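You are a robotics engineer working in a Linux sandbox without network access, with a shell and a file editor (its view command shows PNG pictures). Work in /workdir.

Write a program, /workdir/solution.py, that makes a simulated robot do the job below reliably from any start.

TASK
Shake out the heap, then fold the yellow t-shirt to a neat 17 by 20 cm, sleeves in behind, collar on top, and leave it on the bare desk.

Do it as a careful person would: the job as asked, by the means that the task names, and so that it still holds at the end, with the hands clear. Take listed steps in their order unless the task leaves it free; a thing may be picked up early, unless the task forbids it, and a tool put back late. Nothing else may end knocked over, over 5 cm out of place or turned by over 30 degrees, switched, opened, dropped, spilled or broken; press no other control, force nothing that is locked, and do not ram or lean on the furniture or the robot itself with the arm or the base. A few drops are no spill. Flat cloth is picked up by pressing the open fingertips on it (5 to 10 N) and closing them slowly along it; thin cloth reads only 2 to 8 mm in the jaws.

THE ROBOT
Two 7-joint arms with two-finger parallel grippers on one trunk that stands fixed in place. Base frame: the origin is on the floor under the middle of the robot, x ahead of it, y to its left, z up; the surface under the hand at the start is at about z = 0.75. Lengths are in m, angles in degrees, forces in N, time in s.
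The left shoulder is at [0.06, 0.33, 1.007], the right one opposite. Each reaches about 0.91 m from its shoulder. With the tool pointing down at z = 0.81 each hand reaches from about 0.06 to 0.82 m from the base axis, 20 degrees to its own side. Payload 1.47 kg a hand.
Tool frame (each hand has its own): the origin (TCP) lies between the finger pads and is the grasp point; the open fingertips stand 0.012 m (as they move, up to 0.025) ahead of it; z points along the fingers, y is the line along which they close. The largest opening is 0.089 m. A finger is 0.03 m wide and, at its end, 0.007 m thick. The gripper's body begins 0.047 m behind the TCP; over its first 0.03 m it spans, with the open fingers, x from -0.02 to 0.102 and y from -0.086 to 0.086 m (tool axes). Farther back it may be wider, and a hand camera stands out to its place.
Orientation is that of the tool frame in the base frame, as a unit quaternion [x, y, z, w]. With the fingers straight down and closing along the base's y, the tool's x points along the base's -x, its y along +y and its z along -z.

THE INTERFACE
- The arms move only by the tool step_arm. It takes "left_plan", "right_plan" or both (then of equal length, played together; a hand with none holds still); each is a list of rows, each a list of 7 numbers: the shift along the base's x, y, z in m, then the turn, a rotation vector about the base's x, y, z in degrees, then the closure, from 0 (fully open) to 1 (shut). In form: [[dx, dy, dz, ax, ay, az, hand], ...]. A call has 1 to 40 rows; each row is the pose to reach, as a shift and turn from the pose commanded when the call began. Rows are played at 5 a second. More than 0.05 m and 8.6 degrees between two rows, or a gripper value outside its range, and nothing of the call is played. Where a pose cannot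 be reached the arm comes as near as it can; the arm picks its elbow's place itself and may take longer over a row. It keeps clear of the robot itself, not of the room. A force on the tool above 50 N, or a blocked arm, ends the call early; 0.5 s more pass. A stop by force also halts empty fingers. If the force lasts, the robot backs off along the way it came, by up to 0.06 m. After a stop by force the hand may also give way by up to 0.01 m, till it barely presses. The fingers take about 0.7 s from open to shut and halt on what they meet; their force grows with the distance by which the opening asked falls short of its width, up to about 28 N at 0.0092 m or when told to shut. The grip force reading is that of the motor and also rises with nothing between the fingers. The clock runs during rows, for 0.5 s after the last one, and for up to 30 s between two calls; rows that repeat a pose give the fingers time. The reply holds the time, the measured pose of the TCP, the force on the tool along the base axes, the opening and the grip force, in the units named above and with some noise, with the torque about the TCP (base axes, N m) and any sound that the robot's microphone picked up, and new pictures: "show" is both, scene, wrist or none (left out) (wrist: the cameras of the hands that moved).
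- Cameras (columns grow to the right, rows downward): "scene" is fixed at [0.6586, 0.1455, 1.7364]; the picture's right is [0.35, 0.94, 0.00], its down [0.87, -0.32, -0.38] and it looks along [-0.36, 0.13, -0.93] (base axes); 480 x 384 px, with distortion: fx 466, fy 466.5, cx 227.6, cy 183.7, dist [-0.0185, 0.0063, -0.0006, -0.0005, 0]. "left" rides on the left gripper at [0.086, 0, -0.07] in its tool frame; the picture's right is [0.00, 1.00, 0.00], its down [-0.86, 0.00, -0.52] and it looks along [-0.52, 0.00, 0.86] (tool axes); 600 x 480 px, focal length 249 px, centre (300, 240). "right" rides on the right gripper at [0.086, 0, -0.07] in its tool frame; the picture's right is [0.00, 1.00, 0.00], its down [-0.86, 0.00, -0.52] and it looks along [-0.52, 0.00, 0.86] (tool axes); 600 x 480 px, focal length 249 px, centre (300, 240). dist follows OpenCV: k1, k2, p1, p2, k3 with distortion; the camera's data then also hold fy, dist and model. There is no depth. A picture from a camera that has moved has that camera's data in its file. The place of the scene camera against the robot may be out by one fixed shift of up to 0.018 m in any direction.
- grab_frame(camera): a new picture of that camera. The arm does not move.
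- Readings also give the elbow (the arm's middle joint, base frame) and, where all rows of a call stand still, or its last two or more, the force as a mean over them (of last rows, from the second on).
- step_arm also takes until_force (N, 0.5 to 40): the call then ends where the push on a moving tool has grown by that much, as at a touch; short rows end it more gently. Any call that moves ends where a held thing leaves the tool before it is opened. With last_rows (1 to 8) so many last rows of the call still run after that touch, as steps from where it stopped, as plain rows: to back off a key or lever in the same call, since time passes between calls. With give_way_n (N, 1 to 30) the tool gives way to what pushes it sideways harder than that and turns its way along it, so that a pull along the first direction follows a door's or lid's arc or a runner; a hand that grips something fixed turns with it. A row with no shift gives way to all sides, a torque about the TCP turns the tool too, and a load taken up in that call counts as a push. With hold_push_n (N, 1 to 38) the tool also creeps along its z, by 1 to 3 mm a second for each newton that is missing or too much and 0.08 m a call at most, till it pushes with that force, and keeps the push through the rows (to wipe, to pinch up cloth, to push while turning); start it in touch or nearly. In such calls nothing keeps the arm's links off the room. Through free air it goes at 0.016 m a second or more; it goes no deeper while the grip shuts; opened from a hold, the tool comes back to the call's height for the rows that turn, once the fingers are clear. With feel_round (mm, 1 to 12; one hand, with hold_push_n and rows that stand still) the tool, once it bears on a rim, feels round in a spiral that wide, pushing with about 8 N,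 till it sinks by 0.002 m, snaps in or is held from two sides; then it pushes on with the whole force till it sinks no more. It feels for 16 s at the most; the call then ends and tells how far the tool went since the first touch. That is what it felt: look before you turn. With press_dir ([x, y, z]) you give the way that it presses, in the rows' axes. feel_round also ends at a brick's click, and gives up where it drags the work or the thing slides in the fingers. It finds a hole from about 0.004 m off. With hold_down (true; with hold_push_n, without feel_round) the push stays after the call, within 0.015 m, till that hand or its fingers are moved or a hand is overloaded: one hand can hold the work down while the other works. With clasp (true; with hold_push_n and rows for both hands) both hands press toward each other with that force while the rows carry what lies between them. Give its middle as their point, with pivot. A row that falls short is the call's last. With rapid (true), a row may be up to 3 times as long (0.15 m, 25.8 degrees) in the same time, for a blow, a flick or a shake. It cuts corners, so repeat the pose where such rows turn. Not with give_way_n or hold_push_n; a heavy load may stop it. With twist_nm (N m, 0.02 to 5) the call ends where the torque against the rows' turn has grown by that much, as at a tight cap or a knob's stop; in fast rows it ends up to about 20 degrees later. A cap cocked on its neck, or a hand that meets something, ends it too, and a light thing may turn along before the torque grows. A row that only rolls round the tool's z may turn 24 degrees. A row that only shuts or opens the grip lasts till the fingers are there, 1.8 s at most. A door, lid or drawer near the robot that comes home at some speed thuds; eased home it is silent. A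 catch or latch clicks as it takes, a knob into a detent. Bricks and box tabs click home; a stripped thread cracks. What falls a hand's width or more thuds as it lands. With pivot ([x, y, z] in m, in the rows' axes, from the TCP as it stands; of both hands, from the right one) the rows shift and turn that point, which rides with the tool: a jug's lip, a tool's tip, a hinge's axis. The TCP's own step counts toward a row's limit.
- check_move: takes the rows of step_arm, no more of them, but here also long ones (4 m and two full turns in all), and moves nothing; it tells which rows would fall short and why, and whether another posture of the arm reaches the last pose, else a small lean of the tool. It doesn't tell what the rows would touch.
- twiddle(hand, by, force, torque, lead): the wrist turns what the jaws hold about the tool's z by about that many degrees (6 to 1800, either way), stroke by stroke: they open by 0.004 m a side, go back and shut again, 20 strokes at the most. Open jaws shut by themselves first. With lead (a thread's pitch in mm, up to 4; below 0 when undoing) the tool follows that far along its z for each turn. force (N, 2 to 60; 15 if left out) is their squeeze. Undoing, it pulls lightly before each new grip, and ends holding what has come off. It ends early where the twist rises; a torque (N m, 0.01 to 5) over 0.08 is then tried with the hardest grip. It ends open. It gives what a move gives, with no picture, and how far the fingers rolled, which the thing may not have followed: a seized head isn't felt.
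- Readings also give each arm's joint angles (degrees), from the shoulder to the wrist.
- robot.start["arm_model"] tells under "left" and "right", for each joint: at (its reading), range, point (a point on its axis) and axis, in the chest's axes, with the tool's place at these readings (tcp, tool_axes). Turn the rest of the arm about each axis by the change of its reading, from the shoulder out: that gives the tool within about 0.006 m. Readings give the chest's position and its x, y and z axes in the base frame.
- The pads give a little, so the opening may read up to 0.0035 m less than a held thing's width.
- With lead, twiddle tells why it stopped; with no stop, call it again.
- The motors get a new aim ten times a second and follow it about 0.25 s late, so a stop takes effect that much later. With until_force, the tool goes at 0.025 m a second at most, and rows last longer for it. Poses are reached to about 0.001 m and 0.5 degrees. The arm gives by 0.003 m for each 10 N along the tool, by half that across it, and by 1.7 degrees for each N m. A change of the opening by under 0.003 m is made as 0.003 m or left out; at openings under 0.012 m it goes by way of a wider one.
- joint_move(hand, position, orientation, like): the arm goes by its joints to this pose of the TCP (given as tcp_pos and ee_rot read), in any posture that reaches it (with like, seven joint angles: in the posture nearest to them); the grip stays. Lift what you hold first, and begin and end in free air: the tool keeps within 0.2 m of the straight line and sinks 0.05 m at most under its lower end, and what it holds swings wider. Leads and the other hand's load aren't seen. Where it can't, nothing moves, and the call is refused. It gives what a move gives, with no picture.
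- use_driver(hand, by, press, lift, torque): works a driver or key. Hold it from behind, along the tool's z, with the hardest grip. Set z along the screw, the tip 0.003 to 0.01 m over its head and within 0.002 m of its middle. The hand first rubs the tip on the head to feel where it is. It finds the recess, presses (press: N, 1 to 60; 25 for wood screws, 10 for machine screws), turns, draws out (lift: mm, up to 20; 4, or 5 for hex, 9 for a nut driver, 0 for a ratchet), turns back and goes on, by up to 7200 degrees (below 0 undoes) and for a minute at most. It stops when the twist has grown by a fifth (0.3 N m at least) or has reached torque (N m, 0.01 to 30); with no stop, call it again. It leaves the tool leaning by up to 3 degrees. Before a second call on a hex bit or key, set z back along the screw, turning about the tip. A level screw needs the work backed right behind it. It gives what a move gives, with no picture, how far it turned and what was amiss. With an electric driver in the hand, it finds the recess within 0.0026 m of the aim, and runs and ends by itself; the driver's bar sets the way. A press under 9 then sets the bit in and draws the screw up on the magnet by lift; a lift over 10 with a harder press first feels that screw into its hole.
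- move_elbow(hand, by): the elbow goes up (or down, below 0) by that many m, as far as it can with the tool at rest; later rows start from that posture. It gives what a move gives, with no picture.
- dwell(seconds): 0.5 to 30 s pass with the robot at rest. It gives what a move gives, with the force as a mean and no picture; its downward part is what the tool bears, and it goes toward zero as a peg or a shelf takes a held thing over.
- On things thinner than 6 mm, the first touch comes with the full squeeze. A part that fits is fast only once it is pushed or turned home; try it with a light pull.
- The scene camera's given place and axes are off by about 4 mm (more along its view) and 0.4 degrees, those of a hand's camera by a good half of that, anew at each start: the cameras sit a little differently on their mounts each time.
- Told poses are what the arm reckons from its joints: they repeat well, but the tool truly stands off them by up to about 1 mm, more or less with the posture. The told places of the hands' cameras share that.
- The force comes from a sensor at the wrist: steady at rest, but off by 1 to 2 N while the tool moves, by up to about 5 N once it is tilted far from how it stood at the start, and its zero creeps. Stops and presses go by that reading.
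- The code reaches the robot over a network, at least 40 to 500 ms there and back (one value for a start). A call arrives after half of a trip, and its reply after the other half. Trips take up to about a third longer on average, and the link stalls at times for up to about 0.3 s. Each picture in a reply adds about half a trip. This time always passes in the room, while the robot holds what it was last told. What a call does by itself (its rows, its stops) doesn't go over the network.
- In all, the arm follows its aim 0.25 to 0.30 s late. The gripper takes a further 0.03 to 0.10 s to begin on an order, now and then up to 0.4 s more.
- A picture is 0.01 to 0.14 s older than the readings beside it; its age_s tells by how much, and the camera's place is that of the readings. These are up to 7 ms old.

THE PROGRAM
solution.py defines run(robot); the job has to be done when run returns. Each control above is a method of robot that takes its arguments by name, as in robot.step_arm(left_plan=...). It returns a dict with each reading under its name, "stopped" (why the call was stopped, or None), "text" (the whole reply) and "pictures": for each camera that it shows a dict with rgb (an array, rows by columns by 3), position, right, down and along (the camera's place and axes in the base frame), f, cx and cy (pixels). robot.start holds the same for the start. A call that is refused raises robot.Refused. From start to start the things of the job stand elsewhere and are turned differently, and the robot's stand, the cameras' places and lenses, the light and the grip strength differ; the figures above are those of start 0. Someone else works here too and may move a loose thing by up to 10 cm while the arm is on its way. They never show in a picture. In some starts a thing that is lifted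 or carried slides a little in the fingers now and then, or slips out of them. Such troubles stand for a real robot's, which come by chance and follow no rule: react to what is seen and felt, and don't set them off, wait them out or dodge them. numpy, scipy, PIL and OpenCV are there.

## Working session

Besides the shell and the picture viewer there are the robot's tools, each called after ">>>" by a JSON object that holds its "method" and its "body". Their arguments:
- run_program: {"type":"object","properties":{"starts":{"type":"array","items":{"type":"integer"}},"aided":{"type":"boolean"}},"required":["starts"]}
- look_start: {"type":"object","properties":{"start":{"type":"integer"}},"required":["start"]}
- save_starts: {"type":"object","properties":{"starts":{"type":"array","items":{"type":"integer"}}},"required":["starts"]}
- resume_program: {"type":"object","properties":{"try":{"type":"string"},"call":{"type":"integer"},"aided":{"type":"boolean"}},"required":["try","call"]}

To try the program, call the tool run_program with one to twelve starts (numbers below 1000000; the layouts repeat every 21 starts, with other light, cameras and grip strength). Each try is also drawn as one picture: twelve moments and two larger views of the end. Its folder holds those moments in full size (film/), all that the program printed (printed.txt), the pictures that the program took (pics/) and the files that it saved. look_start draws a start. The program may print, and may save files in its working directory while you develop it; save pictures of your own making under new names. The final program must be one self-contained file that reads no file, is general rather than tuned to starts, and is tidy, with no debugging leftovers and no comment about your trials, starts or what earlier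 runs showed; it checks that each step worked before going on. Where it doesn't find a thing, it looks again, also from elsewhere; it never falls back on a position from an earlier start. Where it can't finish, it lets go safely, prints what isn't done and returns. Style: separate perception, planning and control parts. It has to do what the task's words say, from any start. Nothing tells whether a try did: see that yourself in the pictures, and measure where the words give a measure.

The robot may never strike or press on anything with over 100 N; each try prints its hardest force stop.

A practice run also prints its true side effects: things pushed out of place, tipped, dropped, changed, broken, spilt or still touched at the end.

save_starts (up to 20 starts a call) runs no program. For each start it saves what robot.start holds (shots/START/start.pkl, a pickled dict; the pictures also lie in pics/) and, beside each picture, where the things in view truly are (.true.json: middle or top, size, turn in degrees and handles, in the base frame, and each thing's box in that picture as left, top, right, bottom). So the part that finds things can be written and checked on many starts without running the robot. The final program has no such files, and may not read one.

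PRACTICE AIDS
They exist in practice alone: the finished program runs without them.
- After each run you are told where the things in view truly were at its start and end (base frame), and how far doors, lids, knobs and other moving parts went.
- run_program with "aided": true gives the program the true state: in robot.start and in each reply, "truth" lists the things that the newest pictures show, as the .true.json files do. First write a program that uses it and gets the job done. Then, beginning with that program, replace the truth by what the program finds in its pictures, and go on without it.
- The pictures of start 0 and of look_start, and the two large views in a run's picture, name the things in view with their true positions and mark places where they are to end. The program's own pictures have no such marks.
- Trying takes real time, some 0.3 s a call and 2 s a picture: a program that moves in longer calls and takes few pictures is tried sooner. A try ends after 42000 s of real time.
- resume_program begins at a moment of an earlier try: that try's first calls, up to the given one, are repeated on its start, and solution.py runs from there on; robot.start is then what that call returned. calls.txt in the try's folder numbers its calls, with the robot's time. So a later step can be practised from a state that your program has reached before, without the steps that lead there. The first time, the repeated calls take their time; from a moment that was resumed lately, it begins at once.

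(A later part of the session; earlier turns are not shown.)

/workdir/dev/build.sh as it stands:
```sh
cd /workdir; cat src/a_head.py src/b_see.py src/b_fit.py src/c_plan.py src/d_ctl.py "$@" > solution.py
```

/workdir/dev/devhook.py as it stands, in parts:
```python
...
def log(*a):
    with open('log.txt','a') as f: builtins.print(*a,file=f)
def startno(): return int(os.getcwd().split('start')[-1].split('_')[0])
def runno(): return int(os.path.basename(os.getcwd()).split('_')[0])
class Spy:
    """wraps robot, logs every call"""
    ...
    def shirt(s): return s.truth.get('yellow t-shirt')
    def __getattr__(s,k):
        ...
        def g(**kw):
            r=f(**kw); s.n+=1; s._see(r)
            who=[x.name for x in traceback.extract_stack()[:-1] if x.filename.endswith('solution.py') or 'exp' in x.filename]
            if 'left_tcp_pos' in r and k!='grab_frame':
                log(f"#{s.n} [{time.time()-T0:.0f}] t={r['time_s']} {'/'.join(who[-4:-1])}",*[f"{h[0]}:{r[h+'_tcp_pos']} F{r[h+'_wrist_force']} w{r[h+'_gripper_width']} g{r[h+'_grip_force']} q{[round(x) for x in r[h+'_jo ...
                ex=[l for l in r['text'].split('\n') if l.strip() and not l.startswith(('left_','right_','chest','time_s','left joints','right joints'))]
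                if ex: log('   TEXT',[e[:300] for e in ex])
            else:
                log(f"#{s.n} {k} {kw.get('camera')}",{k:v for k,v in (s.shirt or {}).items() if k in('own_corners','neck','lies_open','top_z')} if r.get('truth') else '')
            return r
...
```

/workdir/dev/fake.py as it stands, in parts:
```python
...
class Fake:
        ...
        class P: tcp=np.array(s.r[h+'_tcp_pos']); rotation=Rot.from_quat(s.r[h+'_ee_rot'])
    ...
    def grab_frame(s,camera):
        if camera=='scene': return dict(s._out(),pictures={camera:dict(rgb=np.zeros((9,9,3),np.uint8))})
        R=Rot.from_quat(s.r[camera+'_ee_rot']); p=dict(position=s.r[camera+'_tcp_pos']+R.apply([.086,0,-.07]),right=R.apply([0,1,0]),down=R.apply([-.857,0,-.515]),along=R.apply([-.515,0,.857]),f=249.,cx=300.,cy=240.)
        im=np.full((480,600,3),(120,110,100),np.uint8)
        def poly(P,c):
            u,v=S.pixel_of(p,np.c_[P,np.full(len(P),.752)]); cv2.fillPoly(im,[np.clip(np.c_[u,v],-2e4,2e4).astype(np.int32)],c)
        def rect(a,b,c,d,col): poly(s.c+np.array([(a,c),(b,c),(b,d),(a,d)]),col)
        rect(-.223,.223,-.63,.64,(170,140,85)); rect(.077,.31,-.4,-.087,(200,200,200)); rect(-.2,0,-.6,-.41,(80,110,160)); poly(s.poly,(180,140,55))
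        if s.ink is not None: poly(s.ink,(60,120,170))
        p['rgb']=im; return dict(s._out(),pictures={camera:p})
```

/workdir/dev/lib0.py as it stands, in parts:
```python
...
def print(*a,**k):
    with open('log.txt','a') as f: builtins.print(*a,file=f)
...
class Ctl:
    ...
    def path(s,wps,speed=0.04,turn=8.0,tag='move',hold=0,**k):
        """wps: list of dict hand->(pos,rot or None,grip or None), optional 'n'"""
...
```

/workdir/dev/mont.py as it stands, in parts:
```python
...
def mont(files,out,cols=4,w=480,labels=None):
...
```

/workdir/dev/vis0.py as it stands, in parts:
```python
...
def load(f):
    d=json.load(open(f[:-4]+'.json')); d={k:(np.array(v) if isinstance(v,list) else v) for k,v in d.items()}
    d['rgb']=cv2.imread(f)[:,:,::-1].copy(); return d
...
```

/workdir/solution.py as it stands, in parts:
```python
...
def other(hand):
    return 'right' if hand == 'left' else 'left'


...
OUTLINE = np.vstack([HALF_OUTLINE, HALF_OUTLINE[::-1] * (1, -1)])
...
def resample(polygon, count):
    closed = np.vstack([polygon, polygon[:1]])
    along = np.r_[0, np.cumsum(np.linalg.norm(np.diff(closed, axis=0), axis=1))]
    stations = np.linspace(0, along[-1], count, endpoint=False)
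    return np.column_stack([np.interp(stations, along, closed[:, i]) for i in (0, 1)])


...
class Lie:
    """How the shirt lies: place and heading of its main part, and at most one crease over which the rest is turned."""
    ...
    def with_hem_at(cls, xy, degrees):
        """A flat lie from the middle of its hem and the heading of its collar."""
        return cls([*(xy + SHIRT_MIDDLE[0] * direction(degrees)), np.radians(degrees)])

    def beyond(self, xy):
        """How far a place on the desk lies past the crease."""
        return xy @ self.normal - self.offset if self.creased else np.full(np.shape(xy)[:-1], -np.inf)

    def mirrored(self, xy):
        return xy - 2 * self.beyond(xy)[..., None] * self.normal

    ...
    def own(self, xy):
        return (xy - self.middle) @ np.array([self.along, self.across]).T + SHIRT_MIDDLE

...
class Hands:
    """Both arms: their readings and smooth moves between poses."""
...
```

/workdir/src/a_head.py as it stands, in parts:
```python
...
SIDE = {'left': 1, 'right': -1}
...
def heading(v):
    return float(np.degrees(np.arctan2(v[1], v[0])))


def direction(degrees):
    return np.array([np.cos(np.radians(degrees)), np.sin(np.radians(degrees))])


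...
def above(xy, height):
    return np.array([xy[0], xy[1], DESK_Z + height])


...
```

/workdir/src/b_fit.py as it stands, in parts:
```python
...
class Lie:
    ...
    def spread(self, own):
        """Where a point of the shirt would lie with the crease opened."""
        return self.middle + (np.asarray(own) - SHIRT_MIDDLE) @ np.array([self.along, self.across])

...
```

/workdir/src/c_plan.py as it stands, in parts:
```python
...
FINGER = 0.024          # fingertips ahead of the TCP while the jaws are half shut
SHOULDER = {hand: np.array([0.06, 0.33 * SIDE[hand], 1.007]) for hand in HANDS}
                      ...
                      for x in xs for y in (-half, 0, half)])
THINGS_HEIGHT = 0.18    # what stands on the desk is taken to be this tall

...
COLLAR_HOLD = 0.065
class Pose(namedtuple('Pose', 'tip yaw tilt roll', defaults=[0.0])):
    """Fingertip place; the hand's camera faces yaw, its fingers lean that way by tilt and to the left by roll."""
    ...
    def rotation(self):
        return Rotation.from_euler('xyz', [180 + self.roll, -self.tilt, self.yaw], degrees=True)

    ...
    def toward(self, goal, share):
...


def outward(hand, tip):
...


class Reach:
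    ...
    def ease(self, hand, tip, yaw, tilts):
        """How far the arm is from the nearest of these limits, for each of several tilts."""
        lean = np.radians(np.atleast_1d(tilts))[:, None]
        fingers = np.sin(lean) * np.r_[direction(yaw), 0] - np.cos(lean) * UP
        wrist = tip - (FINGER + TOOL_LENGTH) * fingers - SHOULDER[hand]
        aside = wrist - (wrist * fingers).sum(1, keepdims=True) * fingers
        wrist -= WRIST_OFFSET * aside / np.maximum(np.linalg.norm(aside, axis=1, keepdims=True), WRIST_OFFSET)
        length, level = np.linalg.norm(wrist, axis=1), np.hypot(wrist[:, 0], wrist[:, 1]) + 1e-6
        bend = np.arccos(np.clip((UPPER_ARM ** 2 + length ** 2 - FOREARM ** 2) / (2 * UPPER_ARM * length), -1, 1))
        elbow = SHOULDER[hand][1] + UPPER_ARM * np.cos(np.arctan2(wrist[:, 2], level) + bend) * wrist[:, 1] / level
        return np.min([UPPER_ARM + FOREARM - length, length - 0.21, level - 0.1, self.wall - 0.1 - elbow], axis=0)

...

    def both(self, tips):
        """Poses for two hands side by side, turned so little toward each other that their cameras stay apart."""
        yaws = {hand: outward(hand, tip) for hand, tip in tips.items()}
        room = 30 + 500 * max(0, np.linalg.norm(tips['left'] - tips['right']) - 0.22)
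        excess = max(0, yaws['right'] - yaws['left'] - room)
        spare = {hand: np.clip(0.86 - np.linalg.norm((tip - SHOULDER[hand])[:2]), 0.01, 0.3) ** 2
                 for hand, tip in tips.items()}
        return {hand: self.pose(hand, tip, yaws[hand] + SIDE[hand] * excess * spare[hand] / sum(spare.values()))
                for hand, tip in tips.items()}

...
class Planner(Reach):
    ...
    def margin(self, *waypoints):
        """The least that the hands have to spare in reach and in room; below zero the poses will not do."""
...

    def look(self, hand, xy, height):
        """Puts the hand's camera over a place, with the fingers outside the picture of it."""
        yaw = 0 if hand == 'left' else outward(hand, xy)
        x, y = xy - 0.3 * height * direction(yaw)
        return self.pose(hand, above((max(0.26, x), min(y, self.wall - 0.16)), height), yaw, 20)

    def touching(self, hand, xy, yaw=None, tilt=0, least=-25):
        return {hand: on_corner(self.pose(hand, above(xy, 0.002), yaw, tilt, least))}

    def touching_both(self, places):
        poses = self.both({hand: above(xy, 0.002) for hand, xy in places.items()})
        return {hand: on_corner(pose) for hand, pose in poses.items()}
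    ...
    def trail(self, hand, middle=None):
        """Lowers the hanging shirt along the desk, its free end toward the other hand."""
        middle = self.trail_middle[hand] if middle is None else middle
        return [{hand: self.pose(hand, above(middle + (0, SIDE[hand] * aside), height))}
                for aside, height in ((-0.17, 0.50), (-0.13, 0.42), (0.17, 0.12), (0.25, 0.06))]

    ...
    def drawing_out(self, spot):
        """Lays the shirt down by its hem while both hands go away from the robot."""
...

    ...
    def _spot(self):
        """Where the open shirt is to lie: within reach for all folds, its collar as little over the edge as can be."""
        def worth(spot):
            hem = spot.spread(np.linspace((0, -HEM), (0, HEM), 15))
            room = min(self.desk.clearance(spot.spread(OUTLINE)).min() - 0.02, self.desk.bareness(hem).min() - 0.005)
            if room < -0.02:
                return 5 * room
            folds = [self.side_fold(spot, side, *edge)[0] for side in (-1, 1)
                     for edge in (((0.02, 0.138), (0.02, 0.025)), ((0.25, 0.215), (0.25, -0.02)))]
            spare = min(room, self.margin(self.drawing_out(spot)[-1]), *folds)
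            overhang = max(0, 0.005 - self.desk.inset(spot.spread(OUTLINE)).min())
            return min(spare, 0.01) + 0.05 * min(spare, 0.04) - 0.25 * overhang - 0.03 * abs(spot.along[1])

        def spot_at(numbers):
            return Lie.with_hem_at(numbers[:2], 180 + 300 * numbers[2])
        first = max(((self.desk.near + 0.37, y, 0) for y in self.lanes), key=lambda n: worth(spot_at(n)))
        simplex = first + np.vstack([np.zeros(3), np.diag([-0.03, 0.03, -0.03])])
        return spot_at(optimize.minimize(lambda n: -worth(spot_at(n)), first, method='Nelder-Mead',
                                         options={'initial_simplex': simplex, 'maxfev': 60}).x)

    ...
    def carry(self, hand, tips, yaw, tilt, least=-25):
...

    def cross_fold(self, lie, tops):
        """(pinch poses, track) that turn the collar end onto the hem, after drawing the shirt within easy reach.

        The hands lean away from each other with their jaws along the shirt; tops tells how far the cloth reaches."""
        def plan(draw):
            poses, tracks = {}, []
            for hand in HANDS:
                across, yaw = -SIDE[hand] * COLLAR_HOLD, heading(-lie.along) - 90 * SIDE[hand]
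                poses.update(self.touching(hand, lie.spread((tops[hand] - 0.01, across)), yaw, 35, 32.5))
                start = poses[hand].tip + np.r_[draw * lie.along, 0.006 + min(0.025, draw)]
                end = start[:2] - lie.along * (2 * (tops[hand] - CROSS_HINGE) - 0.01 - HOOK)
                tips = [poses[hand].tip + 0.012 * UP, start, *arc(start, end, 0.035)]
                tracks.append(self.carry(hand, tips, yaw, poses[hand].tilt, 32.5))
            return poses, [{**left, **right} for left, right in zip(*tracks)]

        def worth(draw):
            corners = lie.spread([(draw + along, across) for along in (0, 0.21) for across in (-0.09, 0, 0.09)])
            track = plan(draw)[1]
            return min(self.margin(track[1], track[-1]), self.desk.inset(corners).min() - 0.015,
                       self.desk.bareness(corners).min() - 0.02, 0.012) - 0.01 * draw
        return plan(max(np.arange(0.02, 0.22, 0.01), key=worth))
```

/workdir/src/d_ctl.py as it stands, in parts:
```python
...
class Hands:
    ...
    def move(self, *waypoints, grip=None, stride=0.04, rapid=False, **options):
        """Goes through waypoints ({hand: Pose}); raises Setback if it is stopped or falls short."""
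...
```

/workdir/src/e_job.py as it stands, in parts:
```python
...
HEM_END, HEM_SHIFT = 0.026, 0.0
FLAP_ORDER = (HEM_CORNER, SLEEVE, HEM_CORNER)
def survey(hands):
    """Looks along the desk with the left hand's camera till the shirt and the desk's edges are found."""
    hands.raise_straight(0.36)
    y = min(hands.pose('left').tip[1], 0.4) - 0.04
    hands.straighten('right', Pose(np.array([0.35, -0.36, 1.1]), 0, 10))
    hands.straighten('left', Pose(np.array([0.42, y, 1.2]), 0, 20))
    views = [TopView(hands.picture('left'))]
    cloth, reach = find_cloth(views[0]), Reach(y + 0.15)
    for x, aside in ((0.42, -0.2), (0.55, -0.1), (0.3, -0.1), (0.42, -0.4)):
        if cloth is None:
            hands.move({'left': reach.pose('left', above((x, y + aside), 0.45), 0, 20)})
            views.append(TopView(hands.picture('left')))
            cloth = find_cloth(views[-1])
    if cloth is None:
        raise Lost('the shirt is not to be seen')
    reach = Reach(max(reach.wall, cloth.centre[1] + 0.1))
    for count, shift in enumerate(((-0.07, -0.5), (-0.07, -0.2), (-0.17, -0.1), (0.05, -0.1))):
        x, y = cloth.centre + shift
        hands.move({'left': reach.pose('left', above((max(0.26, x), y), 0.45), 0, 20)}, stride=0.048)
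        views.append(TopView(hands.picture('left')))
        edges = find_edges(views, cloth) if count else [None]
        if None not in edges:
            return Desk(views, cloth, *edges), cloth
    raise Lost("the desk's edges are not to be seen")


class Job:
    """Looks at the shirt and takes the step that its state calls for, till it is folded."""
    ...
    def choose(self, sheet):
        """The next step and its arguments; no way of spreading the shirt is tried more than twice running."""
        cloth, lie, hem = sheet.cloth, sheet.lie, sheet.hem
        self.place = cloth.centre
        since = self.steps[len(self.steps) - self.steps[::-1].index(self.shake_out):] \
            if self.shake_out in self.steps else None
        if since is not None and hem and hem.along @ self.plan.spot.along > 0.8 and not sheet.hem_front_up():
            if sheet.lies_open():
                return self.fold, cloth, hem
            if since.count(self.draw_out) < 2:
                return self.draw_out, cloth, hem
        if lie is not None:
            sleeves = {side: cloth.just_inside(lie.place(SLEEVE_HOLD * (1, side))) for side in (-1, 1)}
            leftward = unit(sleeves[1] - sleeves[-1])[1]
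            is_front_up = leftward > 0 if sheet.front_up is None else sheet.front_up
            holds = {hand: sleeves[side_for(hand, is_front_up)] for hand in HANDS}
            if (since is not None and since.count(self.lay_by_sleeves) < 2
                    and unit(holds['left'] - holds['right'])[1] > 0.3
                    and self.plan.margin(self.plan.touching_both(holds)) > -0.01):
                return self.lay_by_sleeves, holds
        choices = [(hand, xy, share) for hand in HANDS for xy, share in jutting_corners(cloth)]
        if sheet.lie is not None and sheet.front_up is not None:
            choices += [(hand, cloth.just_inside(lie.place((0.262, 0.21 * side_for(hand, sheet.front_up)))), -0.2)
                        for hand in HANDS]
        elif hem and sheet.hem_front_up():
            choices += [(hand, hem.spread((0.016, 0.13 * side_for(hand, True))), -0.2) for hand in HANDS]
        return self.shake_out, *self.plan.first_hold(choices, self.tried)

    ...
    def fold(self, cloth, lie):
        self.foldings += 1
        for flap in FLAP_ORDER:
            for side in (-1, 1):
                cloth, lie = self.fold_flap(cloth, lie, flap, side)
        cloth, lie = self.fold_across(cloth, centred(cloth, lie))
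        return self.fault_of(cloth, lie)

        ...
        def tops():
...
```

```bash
        lack = 0.018 - min(self.plan.desk.inset(lie.spread((top, -SIDE[hand] * COLLAR_HOLD)))
                           for hand, top in tops().items())
        if lack > 0.004:
            self.handler.slide(lie.spread((0.1, 0)), -lie.along * (lack + 0.006))
            cloth = self.handler.look(lie.middle - lie.along * lack, 0.32)
            lie = centred(cloth, lie)
        if min(tops().values()) < 0.3:
            raise Setback('the collar end does not lie open')
        poses, track = self.plan.cross_fold(lie, tops())
        self.handler.travel({hand: pose.shifted((*(-0.07 * direction(pose.yaw)), 0.14)) for hand, pose in poses.items()})
        self.handler.turn_over(poses, track, 0.04, 0.02)
        self.hands.move({hand: self.hands.pose(hand).shifted((*(-0.08 * direction(pose.yaw)), 0.08))
                         for hand, pose in poses.items()})
        self.place = np.mean([pose.tip[:2] for pose in track[-1].values()], axis=0) + 0.09 * lie.along
        return self.handler.look(self.place, 0.3, 0.012), lie

    def fault_of(self, cloth, lie):
        package = Package(cloth, lie)
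        print(f'Folded to {100 * package.width:.1f} by {100 * package.length:.1f} cm.')
        if max(abs(package.width - WIDTH), abs(package.length - LENGTH)) > TOLERANCE or package.fullness < 0.85:
            return 'the folded shirt is not a neat 17 by 20 cm'
        if not package.front_up:
            return 'the collar is not on top'
        if self.plan.desk.inset(cloth.outline).min() < 0 or self.plan.desk.bareness(cloth.outline).min() < 0:
            return 'the folded shirt is not on the bare desk'
        return None


def run(robot):
    job = None
    try:
        job = Job(robot)
        fault = job.run()
    except (Lost, Setback, robot.Refused) as trouble:
        fault = str(trouble)
    if job is not None:
        with contextlib.suppress(*job.hands.troubles):
            job.handler.travel({}, OPEN, HANDS)
    print(f'Not done: {fault}.' if fault else 'Done: the shirt lies folded on the desk.')
E
python3 - <<'E'
s=open('src/a_head.py').read()
s=s.replace('from collections import namedtuple','import contextlib\nfrom collections import namedtuple').replace('''def unit(v):''','''class Lost(Exception):
    """Something that the job needs is nowhere to be seen."""


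def unit(v):''')
open('src/a_head.py','w').write(s)
s=open('src/b_see.py').read()
s=s.replace('''        self.sharpness =''','''        self.whole = bool(view.seen[self.field.field < 0.004].all())
        self.sharpness =''')
open('src/b_see.py','w').write(s)
s=open('src/d_ctl.py').read()
s=s.replace('''OPEN, SHUT = 0.0, 1.0
''','''OPEN, SHUT = 0.0, 1.0


def closure(opening):
    return 1 - opening / FULL_OPENING
''').replace('''"""Both arms: smooth moves between poses, pinching, letting go."""''','''"""Both arms: their readings and smooth moves between poses."""''').replace('''        self.reading = robot.start
''','''        self.reading = robot.start
        self.troubles = (Setback, robot.Refused)
''').replace('''    def raise_straight''','''    def keep_upright(self, hand):
        """Brings the elbow back up if it has drifted to one side."""
        if abs(self.reading[hand + '_joint angles'][2]) > 25:
            with contextlib.suppress(self.robot.Refused):
                self.straighten(hand, self.pose(hand))

    def raise_straight''').replace('''            rows = max(1, int(np.ceil(rows)))
''','''            rows = max(1, int(np.ceil(rows)))
''')
open('src/d_ctl.py','w').write(s)
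s=open('dev/devhook.py').read()
s=s[:s.index('def known_desk')]+'''def known_desk(G,n=None):
    cx,cy=CEN.get((startno() if n is None else n)%21,(.665,-.156)); D=G['Desk'].__new__(G['Desk']); D.near,D.far,D.left=cx-.223,cx+.223,cy+.64
    x,y=np.moveaxis(G['to_desk'](np.moveaxis(np.indices(G['GRID_SHAPE']),0,-1)),-1,0); u,v=x-D.near,y-cy
    D.surround=(x>D.near-.07)&(x<D.far+.02)&(y<D.left)
    t=(y>D.left)|(v<-.4)|((u>.285)&(v<-.08)); D.clearance=G['DistanceField'](t,G['GRID_CORNER'])
    D.bareness=G['DistanceField'](t|((np.hypot(u-.425,v-.095)<.035)&(u<.44)),G['GRID_CORNER']); return D
'''
open('dev/devhook.py','w').write(s)
E
sh dev/build.sh src/e_job.py; cat > dev/t_plan.py <<'E'
import sys,time; sys.path[:0]=['.','dev']
import solution as S; from solution import *; from devhook import known_desk,CEN
for n in (0,1,3,5,7,8,10,11,13,14,15,17,18):
    D=known_desk(vars(S),n); t=time.time(); P=Planner(D); t=time.time()-t; o=np.array([D.near,D.left-.64]); r=lambda x:np.round(x,3)
    sp=P.spot; e2=P.sleeves_end; hem=Lie.with_hem_at(e2.spread((-0.255,0)),heading(e2.along))
    m=[P.margin(*P.trail(h)) for h in HANDS]+[P.margin(*P.laying(P.sheet_end,.26,.44)),P.margin(*P.laying(e2,.29,.34)),P.margin(P.touching_both({h:hem.spread(HEM_HOLD*(1,-SIDE[h])) for h in HANDS})),P.margin(*P.tipping(hem,.27)),P.margin(*P.drawing_out(sp))]
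    F=[P.side_fold(sp,s,*e) for e in (((0.02, 0.138), (0.02, 0.025)), ((0.25, 0.215), (0.25, -0.02))) for s in (-1,1)]
    lack=max(0,0.024-D.inset(sp.spread((.36,0)))); pk=Lie([*(sp.middle-sp.along*lack),sp.numbers[2]]); po,tr=P.cross_fold(pk,{h:.36 for h in HANDS})
    print(n,'%.1fs'%t,'v',r([P.trail_middle[h][1]-o[1] for h in HANDS]+[P.sheet_end.middle[1]-o[1]]),'hem',r(sp.spread((0,0))-o),round(heading(-sp.along)),np.round(np.array(m)*1e3).astype(int),[f'{h[0]}{a*1e3:.0f}/{y:.0f}' for a,h,y in F],'draw',r(np.linalg.norm((tr[1]['left'].tip-po['left'].tip)[:2])),round(P.margin(po,*tr)*1e3),[float(tr[i][h].tilt) for i in (0,-1) for h in HANDS])
E
python3 dev/t_plan.py
```

```text
0 0.3s v [0.2  0.18 0.18] hem [0.39  0.289] 0 [17 -4 15 15  8 21 18] ['l73/0', 'l96/0', 'l29/0', 'l61/0'] draw 0.07 15 [35.0, 35.0, 35.0, 52.5]
1 0.3s v [0.18 0.3  0.22] hem [0.391 0.295] 0 [20 18 17 18 23 24 25] ['l85/0', 'l40/0', 'l24/0', 'l65/0'] draw 0.02 -10 [52.5, 35.0, 50.0, 35.0]
3 0.6s v [0.2 0.3 0.2] hem [0.383 0.283] 0 [15 15 16 17 11 15 16] ['l12/0', 'l11/-15', 'l30/0', 'l41/0'] draw 0.06 15 [35.0, 35.0, 35.0, 52.5]
5 0.3s v [0.16 0.02 0.16] hem [0.36  0.236] 0 [ 44 -28  20  20   9  16  10] ['l108/-0', 'l73/-0', 'l23/-0', 'l13/-0'] draw 0.14 13 [35.0, 35.0, 35.0, 50.0]
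7 0.3s v [ 0.18 -0.04  0.2 ] hem [0.376 0.21 ] 0 [ 15 -16  18  18   9  15  13] ['l17/-0', 'l15/-0', 'l107/-0', 'l37/-0'] draw 0.11 16 [35.0, 35.0, 35.0, 45.0]
8 0.5s v [0.2  0.14 0.16] hem [0.376 0.223] 0 [ 38 -17  16  18   8  15  18] ['l167/-0', 'l58/-0', 'l12/15', 'l12/-15'] draw 0.02 17 [35.0, 35.0, 35.0, 45.0]
10 0.6s v [0.18 0.24 0.16] hem [0.368 0.256] 0 [21  5 16 16  2 22 10] ['l10/0', 'l10/-15', 'l63/0', 'l25/0'] draw 0.12 14 [35.0, 35.0, 35.0, 50.0]
11 0.4s v [ 0.2  -0.02  0.14] hem [0.365 0.167] -26 [ 26 -28  16  16 -10  17  10] ['l20/-26', 'l28/2', 'l64/-26', 'l15/-11'] draw 0.02 -57 [35.0, 52.5, 32.5, 55.0]
13 0.3s v [ 0.18 -0.04  0.2 ] hem [0.376 0.222] 0 [ 19 -22  23  15   7  16  13] ['l43/-0', 'l59/-0', 'l95/-0', 'l38/-0'] draw 0.12 16 [35.0, 35.0, 35.0, 42.5]
14 0.3s v [0.2  0.24 0.22] hem [0.39  0.292] 0 [17 17 18 19 10 20 19] ['l95/0', 'l76/0', 'l28/0', 'l64/0'] draw 0.02 16 [35.0, 35.0, 35.0, 37.5]
15 0.3s v [0.18 0.26 0.22] hem [0.392 0.298] 0 [16 18 15 18  7 16 15] ['l48/0', 'l22/0', 'l22/0', 'l68/0'] draw 0.02 16 [35.0, 35.0, 35.0, 50.0]
17 0.6s v [0.18 0.24 0.14] hem [0.37 0.26] 0 [18  3 14 16 10 26 16] ['l10/1', 'l12/-20', 'l60/0', 'l55/0'] draw 0.09 13 [35.0, 35.0, 35.0, 52.5]
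18 0.3s v [0.2  0.3  0.22] hem [0.394 0.297] 0 [23 18 22 17 10 35 16] ['l39/-0', 'l19/-0', 'l21/-0', 'l67/-0'] draw 0.02 15 [35.0, 35.0, 35.0, 35.0]
```

```bash
cd /workdir; python3 - <<'E'
s=open('src/c_plan.py').read()
s=s.replace("length - 0.21, level","length - 0.175, level")
s=s.replace('''    def both(self, tips):''','''    def toward(self, hand, tip):
        """The pose at a fingertip place in free air, or as near to it as the arm comes with ease."""
        for _ in range(10):
            pose = self.pose(hand, tip)
            if self.ease(hand, tip, pose.yaw, pose.tilt)[0] > 0.03 or np.linalg.norm(tip - SHOULDER[hand]) < 0.7:
                break
            tip = tip - 0.015 * np.r_[direction(pose.yaw), 0]
        return pose

    def both(self, tips):''')
s=s.replace("return [{hand: self.pose(hand, above(middle + (0, SIDE[hand] * aside), height))}","return [{hand: self.toward(hand, above(middle + (0, SIDE[hand] * aside), height))}")
s=s.replace('''            spare = min(room, self.margin(self.drawing_out(spot)[-1]), *folds)
''','''            collar = [self.collar_hold(spot, hand, along + (spot.spread((0.37, 0))[0] - self.desk.near))
                      for hand in HANDS for along in (0.34, 0.14)]
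            spare = min(room, self.margin(self.drawing_out(spot)[-1], *collar), *folds)
''')
s=s.replace('''    def cross_fold(self, lie, tops):
        """(pinch poses, track) that turn the collar end onto the hem, after drawing the shirt within easy reach.

        The hands lean away from each other with their jaws along the shirt; tops tells how far the cloth reaches."""
''','''    def collar_hold(self, lie, hand, along):
        """One of two hands that lean away from each other, with their jaws along the narrow shirt."""
        yaw = heading(-lie.along) - 90 * SIDE[hand]
        return self.touching(hand, lie.spread((along, -SIDE[hand] * COLLAR_HOLD)), yaw, 35, 32.5)

    def cross_fold(self, lie, tops):
        """(pinch poses, track) that draw the shirt within easy reach and turn its collar end onto the hem."""
''').replace('''                across, yaw = -SIDE[hand] * COLLAR_HOLD, heading(-lie.along) - 90 * SIDE[hand]
                poses.update(self.touching(hand, lie.spread((tops[hand] - 0.01, across)), yaw, 35, 32.5))
''','''                poses.update(self.collar_hold(lie, hand, tops[hand] - 0.01))
''').replace("self.carry(hand, tips, yaw, poses[hand].tilt, 32.5)","self.carry(hand, tips, poses[hand].yaw, poses[hand].tilt, 32.5)")
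s=s.replace("return min(spare, 0.01) + 0.05 * min(spare, 0.04) - 0.25 * overhang - 0.03 * abs(spot.along[1])","return min(spare, 0.01) + 0.05 * min(spare, 0.04) - 0.2 * overhang - 0.04 * abs(spot.along[1])")
open('src/c_plan.py','w').write(s)
E
sh dev/build.sh src/e_job.py; python3 dev/t_plan.py
```

```text
0 0.4s v [0.2  0.24 0.18] hem [0.39  0.296] 0 [17 14 15 18 11 16 15] ['l71/-0', 'l98/-0', 'l22/-0', 'l68/-0'] draw 0.07 14 [35.0, 35.0, 35.0, 55.0]
1 0.4s v [0.18 0.3  0.22] hem [0.391 0.298] 0 [20 18 18 18 22 23 24] ['l84/-0', 'l42/-0', 'l20/-0', 'l69/-0'] draw 0.02 12 [37.5, 35.0, 35.0, 35.0]
3 0.7s v [0.2  0.32 0.2 ] hem [0.37 0.26] 0 [15 16 16 20 11 20 15] ['l10/-7', 'r10/22', 'l38/0', 'l36/0'] draw 0.06 16 [35.0, 35.0, 35.0, 42.5]
5 0.4s v [0.16 0.18 0.16] hem [0.367 0.221] -6 [44 10 20 17 10 16  7] ['l95/-6', 'l50/-6', 'l60/-6', 'l22/-6'] draw 0.11 15 [35.0, 35.0, 35.0, 55.0]
7 0.4s v [0.18 0.26 0.2 ] hem [0.374 0.199] 0 [15 16 18 16  9 16 10] ['l18/-0', 'l15/-0', 'l119/-0', 'l39/-0'] draw 0.1 15 [35.0, 35.0, 35.0, 45.0]
8 0.4s v [0.2  0.22 0.16] hem [0.38  0.276] 0 [38 16 16 16 -2 16 18] ['l121/-0', 'l110/-0', 'l18/-0', 'l20/-0'] draw 0.06 14 [35.0, 35.0, 35.0, 55.0]
10 0.7s v [0.18 0.3  0.16] hem [0.383 0.247] -8 [21 13 16 15 11 16 15] ['l10/-8', 'l10/-8', 'l38/-8', 'l51/-8'] draw 0.11 18 [35.0, 35.0, 35.0, 40.0]
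11 0.5s v [0.2  0.16 0.14] hem [0.364 0.161] -2 [ 26 -20  16  15  -3  16 -13] ['l67/-2', 'l-3/-1', 'l93/-2', 'l61/-2'] draw 0.14 14 [35.0, 35.0, 35.0, 55.0]
13 0.4s v [0.18 0.24 0.2 ] hem [0.361 0.204] -2 [19 16 23 19 10 19 11] ['l58/-2', 'l38/-2', 'l106/-2', 'l62/-2'] draw 0.09 15 [35.0, 35.0, 35.0, 45.0]
14 0.4s v [0.2  0.28 0.22] hem [0.385 0.294] 0 [17 15 18 18  9 18 16] ['l100/-0', 'l81/-0', 'l26/-0', 'l69/-0'] draw 0.02 15 [35.0, 35.0, 35.0, 35.0]
15 0.4s v [0.18 0.28 0.22] hem [0.388 0.291] 0 [16 15 15 16 12 21 20] ['l51/0', 'l23/0', 'l29/0', 'l64/0'] draw 0.02 16 [35.0, 35.0, 35.0, 45.0]
17 0.7s v [0.18 0.28 0.14] hem [0.37  0.259] 0 [18 16 14 16 10 15 17] ['l10/1', 'l11/-20', 'l61/0', 'l54/0'] draw 0.1 15 [35.0, 35.0, 35.0, 42.5]
18 0.4s v [0.2  0.3  0.22] hem [0.394 0.294] 0 [23 18 22 15 12 37 19] ['l39/-0', 'l18/-0', 'l24/-0', 'l64/-0'] draw 0.02 21 [35.0, 35.0, 35.0, 35.0]
```

```bash
cd /workdir; sed -i "s/'maxfev': 60/'maxfev': 120/; s/        for _ in range(10):/        for _ in range(20):/" src/c_plan.py
cat > dev/wrap.py <<'E'


import sys; sys.path.insert(0,'/workdir/dev')
import devhook
_run=run
def run(robot): devhook.wrap(globals(),_run,robot)
E
cat >> dev/devhook.py <<'E'
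class TimeUp(BaseException): pass
def wrap(G,run,robot):
    S=Spy(robot); st=dict(k=0,tag='survey'); Job,Handler,Hands=G['Job'],G['Handler'],G['Hands']
    import importlib,variants; importlib.reload(variants); log('VARIANT',variants.setup(G,startno(),runno()))
    if not hasattr(Hands,'_pic'):
        Hands._pic=Hands.picture; Job._orig={n:getattr(Job,n) for n in ('shake_out','lay_by_sleeves','draw_out','fold','fold_flap','fold_across','choose','fault_of')}
    def picture(self,hand):
        p=Hands._pic(self,hand); st['k']+=1
        pickle.dump((p,S.shirt,S.n),open(f"look{st['k']:02d}_{st['tag']}.pkl",'wb')); log('LOOK',st['k'],st['tag'],'call',S.n); return p
    Hands.picture=picture
    def patch(n):
        f=Job._orig[n]
        def g(self,*a):
            t=self.hands.reading['time_s']
            if n=='choose':
                s=a[0]; log('SHEET a%.0f'%(s.cloth.area*1e3),'lie',s.lie and round(s.lie.error*1e3,1),'hem',s.hem and round(s.hem.error*1e3,1),'front',s.front_up,'print %.0f'%(s.cloth.print_area*1e4))
                if t>variants.LIMIT: raise TimeUp
            elif n=='fault_of':
                p=G['Package'](*a); log('PACKAGE',{k:round(float(v),3) for k,v in vars(p).items()})
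            else:
                log('STEP',n,t,*[x for x in a if isinstance(x,(str,int)) or type(x).__name__=='Flap']); st['tag']={'shake_out':'S1','lay_by_sleeves':'S2','draw_out':'S3','fold':'F','fold_flap':'F','fold_across':'X'}[n]
            r=f(self,*a)
            if n=='fault_of': log('FAULT',r,t)
            return r
        setattr(Job,n,g)
    for n in Job._orig: patch(n)
    def quiet(*a):
        log('PRINT',*a)
        if not str(a[0]).startswith('Setback'): builtins.print(*a)
    G['print']=quiet
    try: run(S)
    except TimeUp: log('TIMEUP'); builtins.print('time up')
    except Exception: log(traceback.format_exc()); builtins.print('EXC',traceback.format_exc().strip().split('\n')[-1][:150])
E
cat > dev/variants.py <<'E'
LIMIT=330
def setup(G,n,run):
    v=(n//21)%3; G['MOST_FOLDINGS']=1
    S,H=G['SLEEVE'],G['HEM_CORNER']
    if v==0: G.update(HEM_END=0.026,HEM_SHIFT=0.0,FLAP_ORDER=(H,S,H))
    if v==1: G.update(HEM_END=0.024,HEM_SHIFT=0.025,FLAP_ORDER=(H,S,H))
    if v==2: H=H._replace(opening=0.04); G.update(HEM_END=0.022,HEM_SHIFT=0.0,FLAP_ORDER=(S,H,H))
    return v
E
python3 - <<'E'
s=open('dev/devhook.py').read()
s=s.replace("""if l.strip() and not l.startswith(('left_','right_','chest','time_s','left joints','right joints'))]""","""if l.strip() and not l.startswith(('left_','right_','chest','time_s','left joints','right joints','hardest press','stops so far')) and 'as much as was asked' not in l]""")
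s=s.replace("""                log(f"#{s.n} {k} {kw.get('camera')}",{k:v for k,v in (s.shirt or {}).items() if k in('own_corners','neck','lies_open','top_z')} if r.get('truth') else '')""","""                log(f"#{s.n} {k} {kw.get('camera')}")""")
open('dev/devhook.py','w').write(s)
s=open('dev/fake.py').read()
s=s.replace("poly(s.poly,(180,140,55))","[poly(q,(180,140,55)) for q in (s.poly if isinstance(s.poly,list) else [s.poly])]")
open('dev/fake.py','w').write(s)
E
cat > dev/t_fake.py <<'E'
import sys,os,time; sys.path.insert(0,'/workdir/dev')
from fake import *
from solution import OUTLINE,Lie,resample,heading
R=resample(OUTLINE,300); O={n:getattr(S.Handler,n) for n in ('view','look','turn_over','slide','lay','let_go')}
def script(F):
    st=dict(n=0,own=R.copy(),lie=None)
    def view(h,hand,xy,height,clear=(),*a):
        if not clear:
            t=h.hands.pose(S.other(hand)).tip[:2]; d=np.array([0,S.SIDE[hand]*.38]); F.poly=np.array([t,t+d/2+(.07,0),t+d,t+d/2-(.07,0)])
        return O['view'](h,hand,xy,height,clear,*a)
    def let_go(h,hands,*a):
        O['let_go'](h,hands,*a); P=h.plan; st['n']+=1
        def creased(l): q=l.spread(R); b=l.beyond(q); cut=q-np.maximum(b,0)[:,None]*l.normal; return [cut,l.mirrored(q-np.minimum(b,0)[:,None]*l.normal)]
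        if st['n']==1:
            e=P.sheet_end.spread((0,0)); F.poly=creased(Lie([e[0]+.05,e[1]-.01,np.radians(-55),np.pi,-e[0]+.02]))
        elif st['n']==2:
            l=Lie.with_hem_at(P.sleeves_end.spread((-.255,0)),heading(P.sleeves_end.along)); F.poly=creased(Lie([*l.numbers,l.numbers[2],l.spread((.27,0))@l.along]))
        elif st['n']==3: st['lie']=P.spot; F.poly=P.spot.spread(R)
    def turn_over(h,poses,track,*a):
        O['turn_over'](h,poses,track,*a); l=st['lie']; o=st['own']
        if len(poses)==2:
            c=np.mean([p.tip[:2] for p in track[-1].values()],0); F.poly=Lie.with_hem_at(c-.02*l.along,heading(l.along)).spread(np.clip(o,-1,(.2,1))); F.ink=c+.1*l.along+.02*np.array([(1,1),(1,-1),(-1,-1),(-1,1)]); return
        a,b=l.own(list(poses.values())[0].tip[:2]); m=(o[:,1]*b>0)&((o[:,0]>.17) if a>.15 else (o[:,0]<=.17)); o[m,1]=np.clip(o[m,1],-.087,.087); F.poly=l.spread(o)
    def slide(h,xy,shift): O['slide'](h,xy,shift); st['lie']=Lie(st['lie'].numbers+(*shift,0)); F.poly=F.poly+shift
    for f in (view,let_go,turn_over,slide): setattr(S.Handler,f.__name__,f)
for i,n in enumerate(map(int,sys.argv[1:])):
    d=f'/tmp/f/000_start{n+21*i}'; os.makedirs(d,exist_ok=True); os.chdir(d); open('log.txt','w')
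    F=Fake(n); script(F); t=time.time()
    S.run(F); print(n,'sim %.0f cpu %.0f'%(F.r['time_s'],time.time()-t),F.faults[:4]); os.system('grep -E "^(STEP|PRINT Set)" log.txt | cut -d" " -f2 | tr "\\n" " "; echo; grep -A30 Traceback log.txt | tail -8')
E
sh dev/build.sh src/e_job.py dev/wrap.py; python3 dev/t_fake.py 0 3 11 8 10
```

```text
shake_out lay_by_sleeves draw_out fold fold_flap fold_flap fold_flap fold_flap fold_flap fold_flap fold_across 
shake_out lay_by_sleeves draw_out fold fold_flap fold_flap fold_flap fold_flap fold_flap fold_flap fold_across 
shake_out lay_by_sleeves draw_out fold fold_flap fold_flap fold_flap fold_flap fold_flap fold_flap fold_across 
shake_out lay_by_sleeves draw_out lay_by_sleeves fold fold_flap fold_flap Setback: 
shake_out lay_by_sleeves draw_out fold fold_flap fold_flap fold_flap fold_flap fold_flap fold_flap fold_across 
Folded to 17.2 by 19.6 cm.
Done: the shirt lies folded on the desk.
0 sim 227 cpu 9 []
Folded to 17.2 by 19.6 cm.
Done: the shirt lies folded on the desk.
3 sim 235 cpu 10 []
Folded to 17.2 by 19.6 cm.
Done: the shirt lies folded on the desk.
11 sim 240 cpu 9 []
Not done: the shirt is not folded.
8 sim 216 cpu 9 []
Folded to 17.2 by 19.8 cm.
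Done: the shirt lies folded on the desk.
10 sim 234 cpu 9 []
```

```bash
cd /workdir; grep -v "^#" /tmp/f/000_start71/log.txt | cut -c1-150| tr '\n' ';'; python3 - <<'E'
import sys,glob,pickle; sys.path.insert(0,'dev')
from t_fit import *
fs=sorted(glob.glob('/tmp/f/000_start71/look*'))[5:9]
mont([pickle.load(open(f,'rb'))[0]['rgb'][:,:,::-1].copy() for f in fs],'dev/m1.png',4,300,[f[-12:] for f in fs])
E
```

```text
VARIANT 0;LOOK 1 survey call 4;LOOK 2 survey call 6;LOOK 3 survey call 8;LOOK 4 survey call 10;SHEET a25 lie None hem None front None print 0;STEP shake_out 16.2 left;LOOK 5 S1 call 20;LOOK 6 S1 call 46;LOOK 7 S1 call 48;SHEET a72 lie 7.8 hem None front None print 0;STEP lay_by_sleeves 80.20000000000005;LOOK 8 S2 call 69;SHEET a89 lie 0.6 hem 0.7 front None print 0;STEP draw_out 117.20000000000007;LOOK 9 S3 call 80;SHEET a96 lie 0.9 hem None front None print 0;STEP lay_by_sleeves 141.2000000000001;LOOK 10 S2 call 101;SHEET a119 lie 0.7 hem 0.8 front None print 0;STEP fold 178.79999999999998;STEP fold_flap 178.79999999999998 Flap(band=(0.012, 0.03), folded=0.098, opening=0.03) -1;LOOK 11 F call 110;LOOK 12 F call 112;STEP fold_flap 194.99999999999994 Flap(band=(0.012, 0.03), folded=0.098, opening=0.03) 1;LOOK 13 F call 121;LOOK 14 F call 123;PRINT Setback: the shirt does not lie as expected;PRINT Not done: the shirt is not folded.;
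```

View /workdir/dev/m1.png

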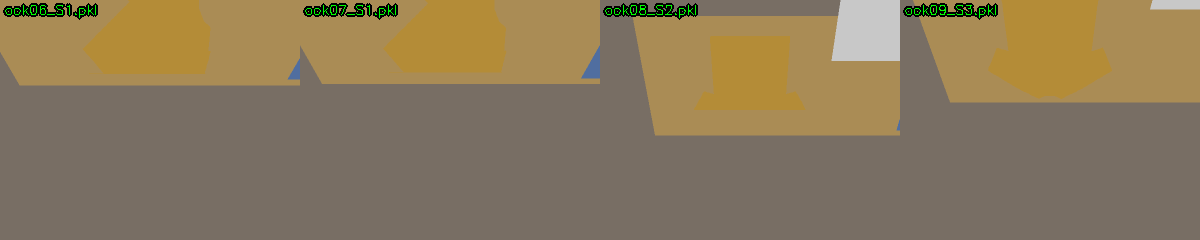

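```bash
cd /workdir; python3 - <<'E'
s=open('src/c_plan.py').read()
i,j=s.index('    def look(self, hand, xy, height):'),s.index('    def touching(')
s=s[:i]+s[j:]
s=s.replace('''    def both(self, tips):''','''    def look(self, hand, xy, height):
        """Aims the hand's camera at a place, with the fingers outside the picture of it."""
        yaw, choices = 0 if hand == 'left' else outward(hand, xy), []
        for rank, tilt in enumerate((20, 10, 30, 0, 40, -10)):
            ahead, _, up = Pose(np.zeros(3), 0, tilt).rotation.apply(CAMERA - (0, 0, FINGER))
            x, y = xy + ((height + up) * np.tan(np.radians(13 - tilt)) - ahead) * direction(yaw)
            tip = above((x, min(y, self.wall - 0.16)), height)
            choices.append((min(self.ease(hand, tip, yaw, tilt)[0], 0.035), -rank, Pose(tip, yaw, tilt)))
        return max(choices)[2]

    def both(self, tips):''').replace("THINGS_HEIGHT = 0.18","CAMERA = np.array([0.086, 0, -0.07])\nTHINGS_HEIGHT = 0.18")
open('src/c_plan.py','w').write(s)
s=open('src/e_job.py').read()
s=s.replace('''    for count, shift in enumerate(((-0.07, -0.5), (-0.07, -0.2), (-0.17, -0.1), (0.05, -0.1))):
        x, y = cloth.centre + shift
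        hands.move({'left': reach.pose('left', above((max(0.26, x), y), 0.45), 0, 20)}, stride=0.048)
''','''    for count, shift in enumerate(((0.05, -0.5), (0.05, -0.2), (-0.05, -0.1), (0.17, -0.1))):
        hands.move({'left': reach.look('left', cloth.centre + shift, 0.44)}, stride=0.048)
''').replace('''    for x, aside in ((0.42, -0.2), (0.55, -0.1), (0.3, -0.1), (0.42, -0.4)):
        if cloth is None:
            hands.move({'left': reach.pose('left', above((x, y + aside), 0.45), 0, 20)})
''','''    for x, aside in ((0.55, -0.2), (0.68, -0.1), (0.4, -0.1), (0.55, -0.4)):
        if cloth is None:
            hands.move({'left': reach.look('left', np.array([x, y + aside]), 0.44)})
''')
open('src/e_job.py','w').write(s)
E
sh dev/build.sh src/e_job.py dev/wrap.py; python3 dev/t_fake.py 8 5 1 3 10 11 2>&1 | grep -v -E "^(Folded|shake_out lay_by_sleeves draw_out fold )"; grep -c LOOK /tmp/f/000_start{8,26,43,66,94,116}/log.txt; python3 -c "
L=[3,4,6,0,1,18,5,8,10,11,7,17]; print([525+21*(i%3)+l for i,l in enumerate(L)], 525//21%3)"
```

```text
Done: the shirt lies folded on the desk.
8 sim 227 cpu 9 []
Done: the shirt lies folded on the desk.
5 sim 239 cpu 9 []
Done: the shirt lies folded on the desk.
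1 sim 224 cpu 9 []
Done: the shirt lies folded on the desk.
3 sim 234 cpu 9 []
Done: the shirt lies folded on the desk.
10 sim 234 cpu 10 []
Done: the shirt lies folded on the desk.
11 sim 240 cpu 9 []
/tmp/f/000_start8/log.txt:13
/tmp/f/000_start26/log.txt:14
/tmp/f/000_start43/log.txt:13
/tmp/f/000_start66/log.txt:14
/tmp/f/000_start94/log.txt:14
/tmp/f/000_start116/log.txt:14
[528, 550, 573, 525, 547, 585, 530, 554, 577, 536, 553, 584] 1
```

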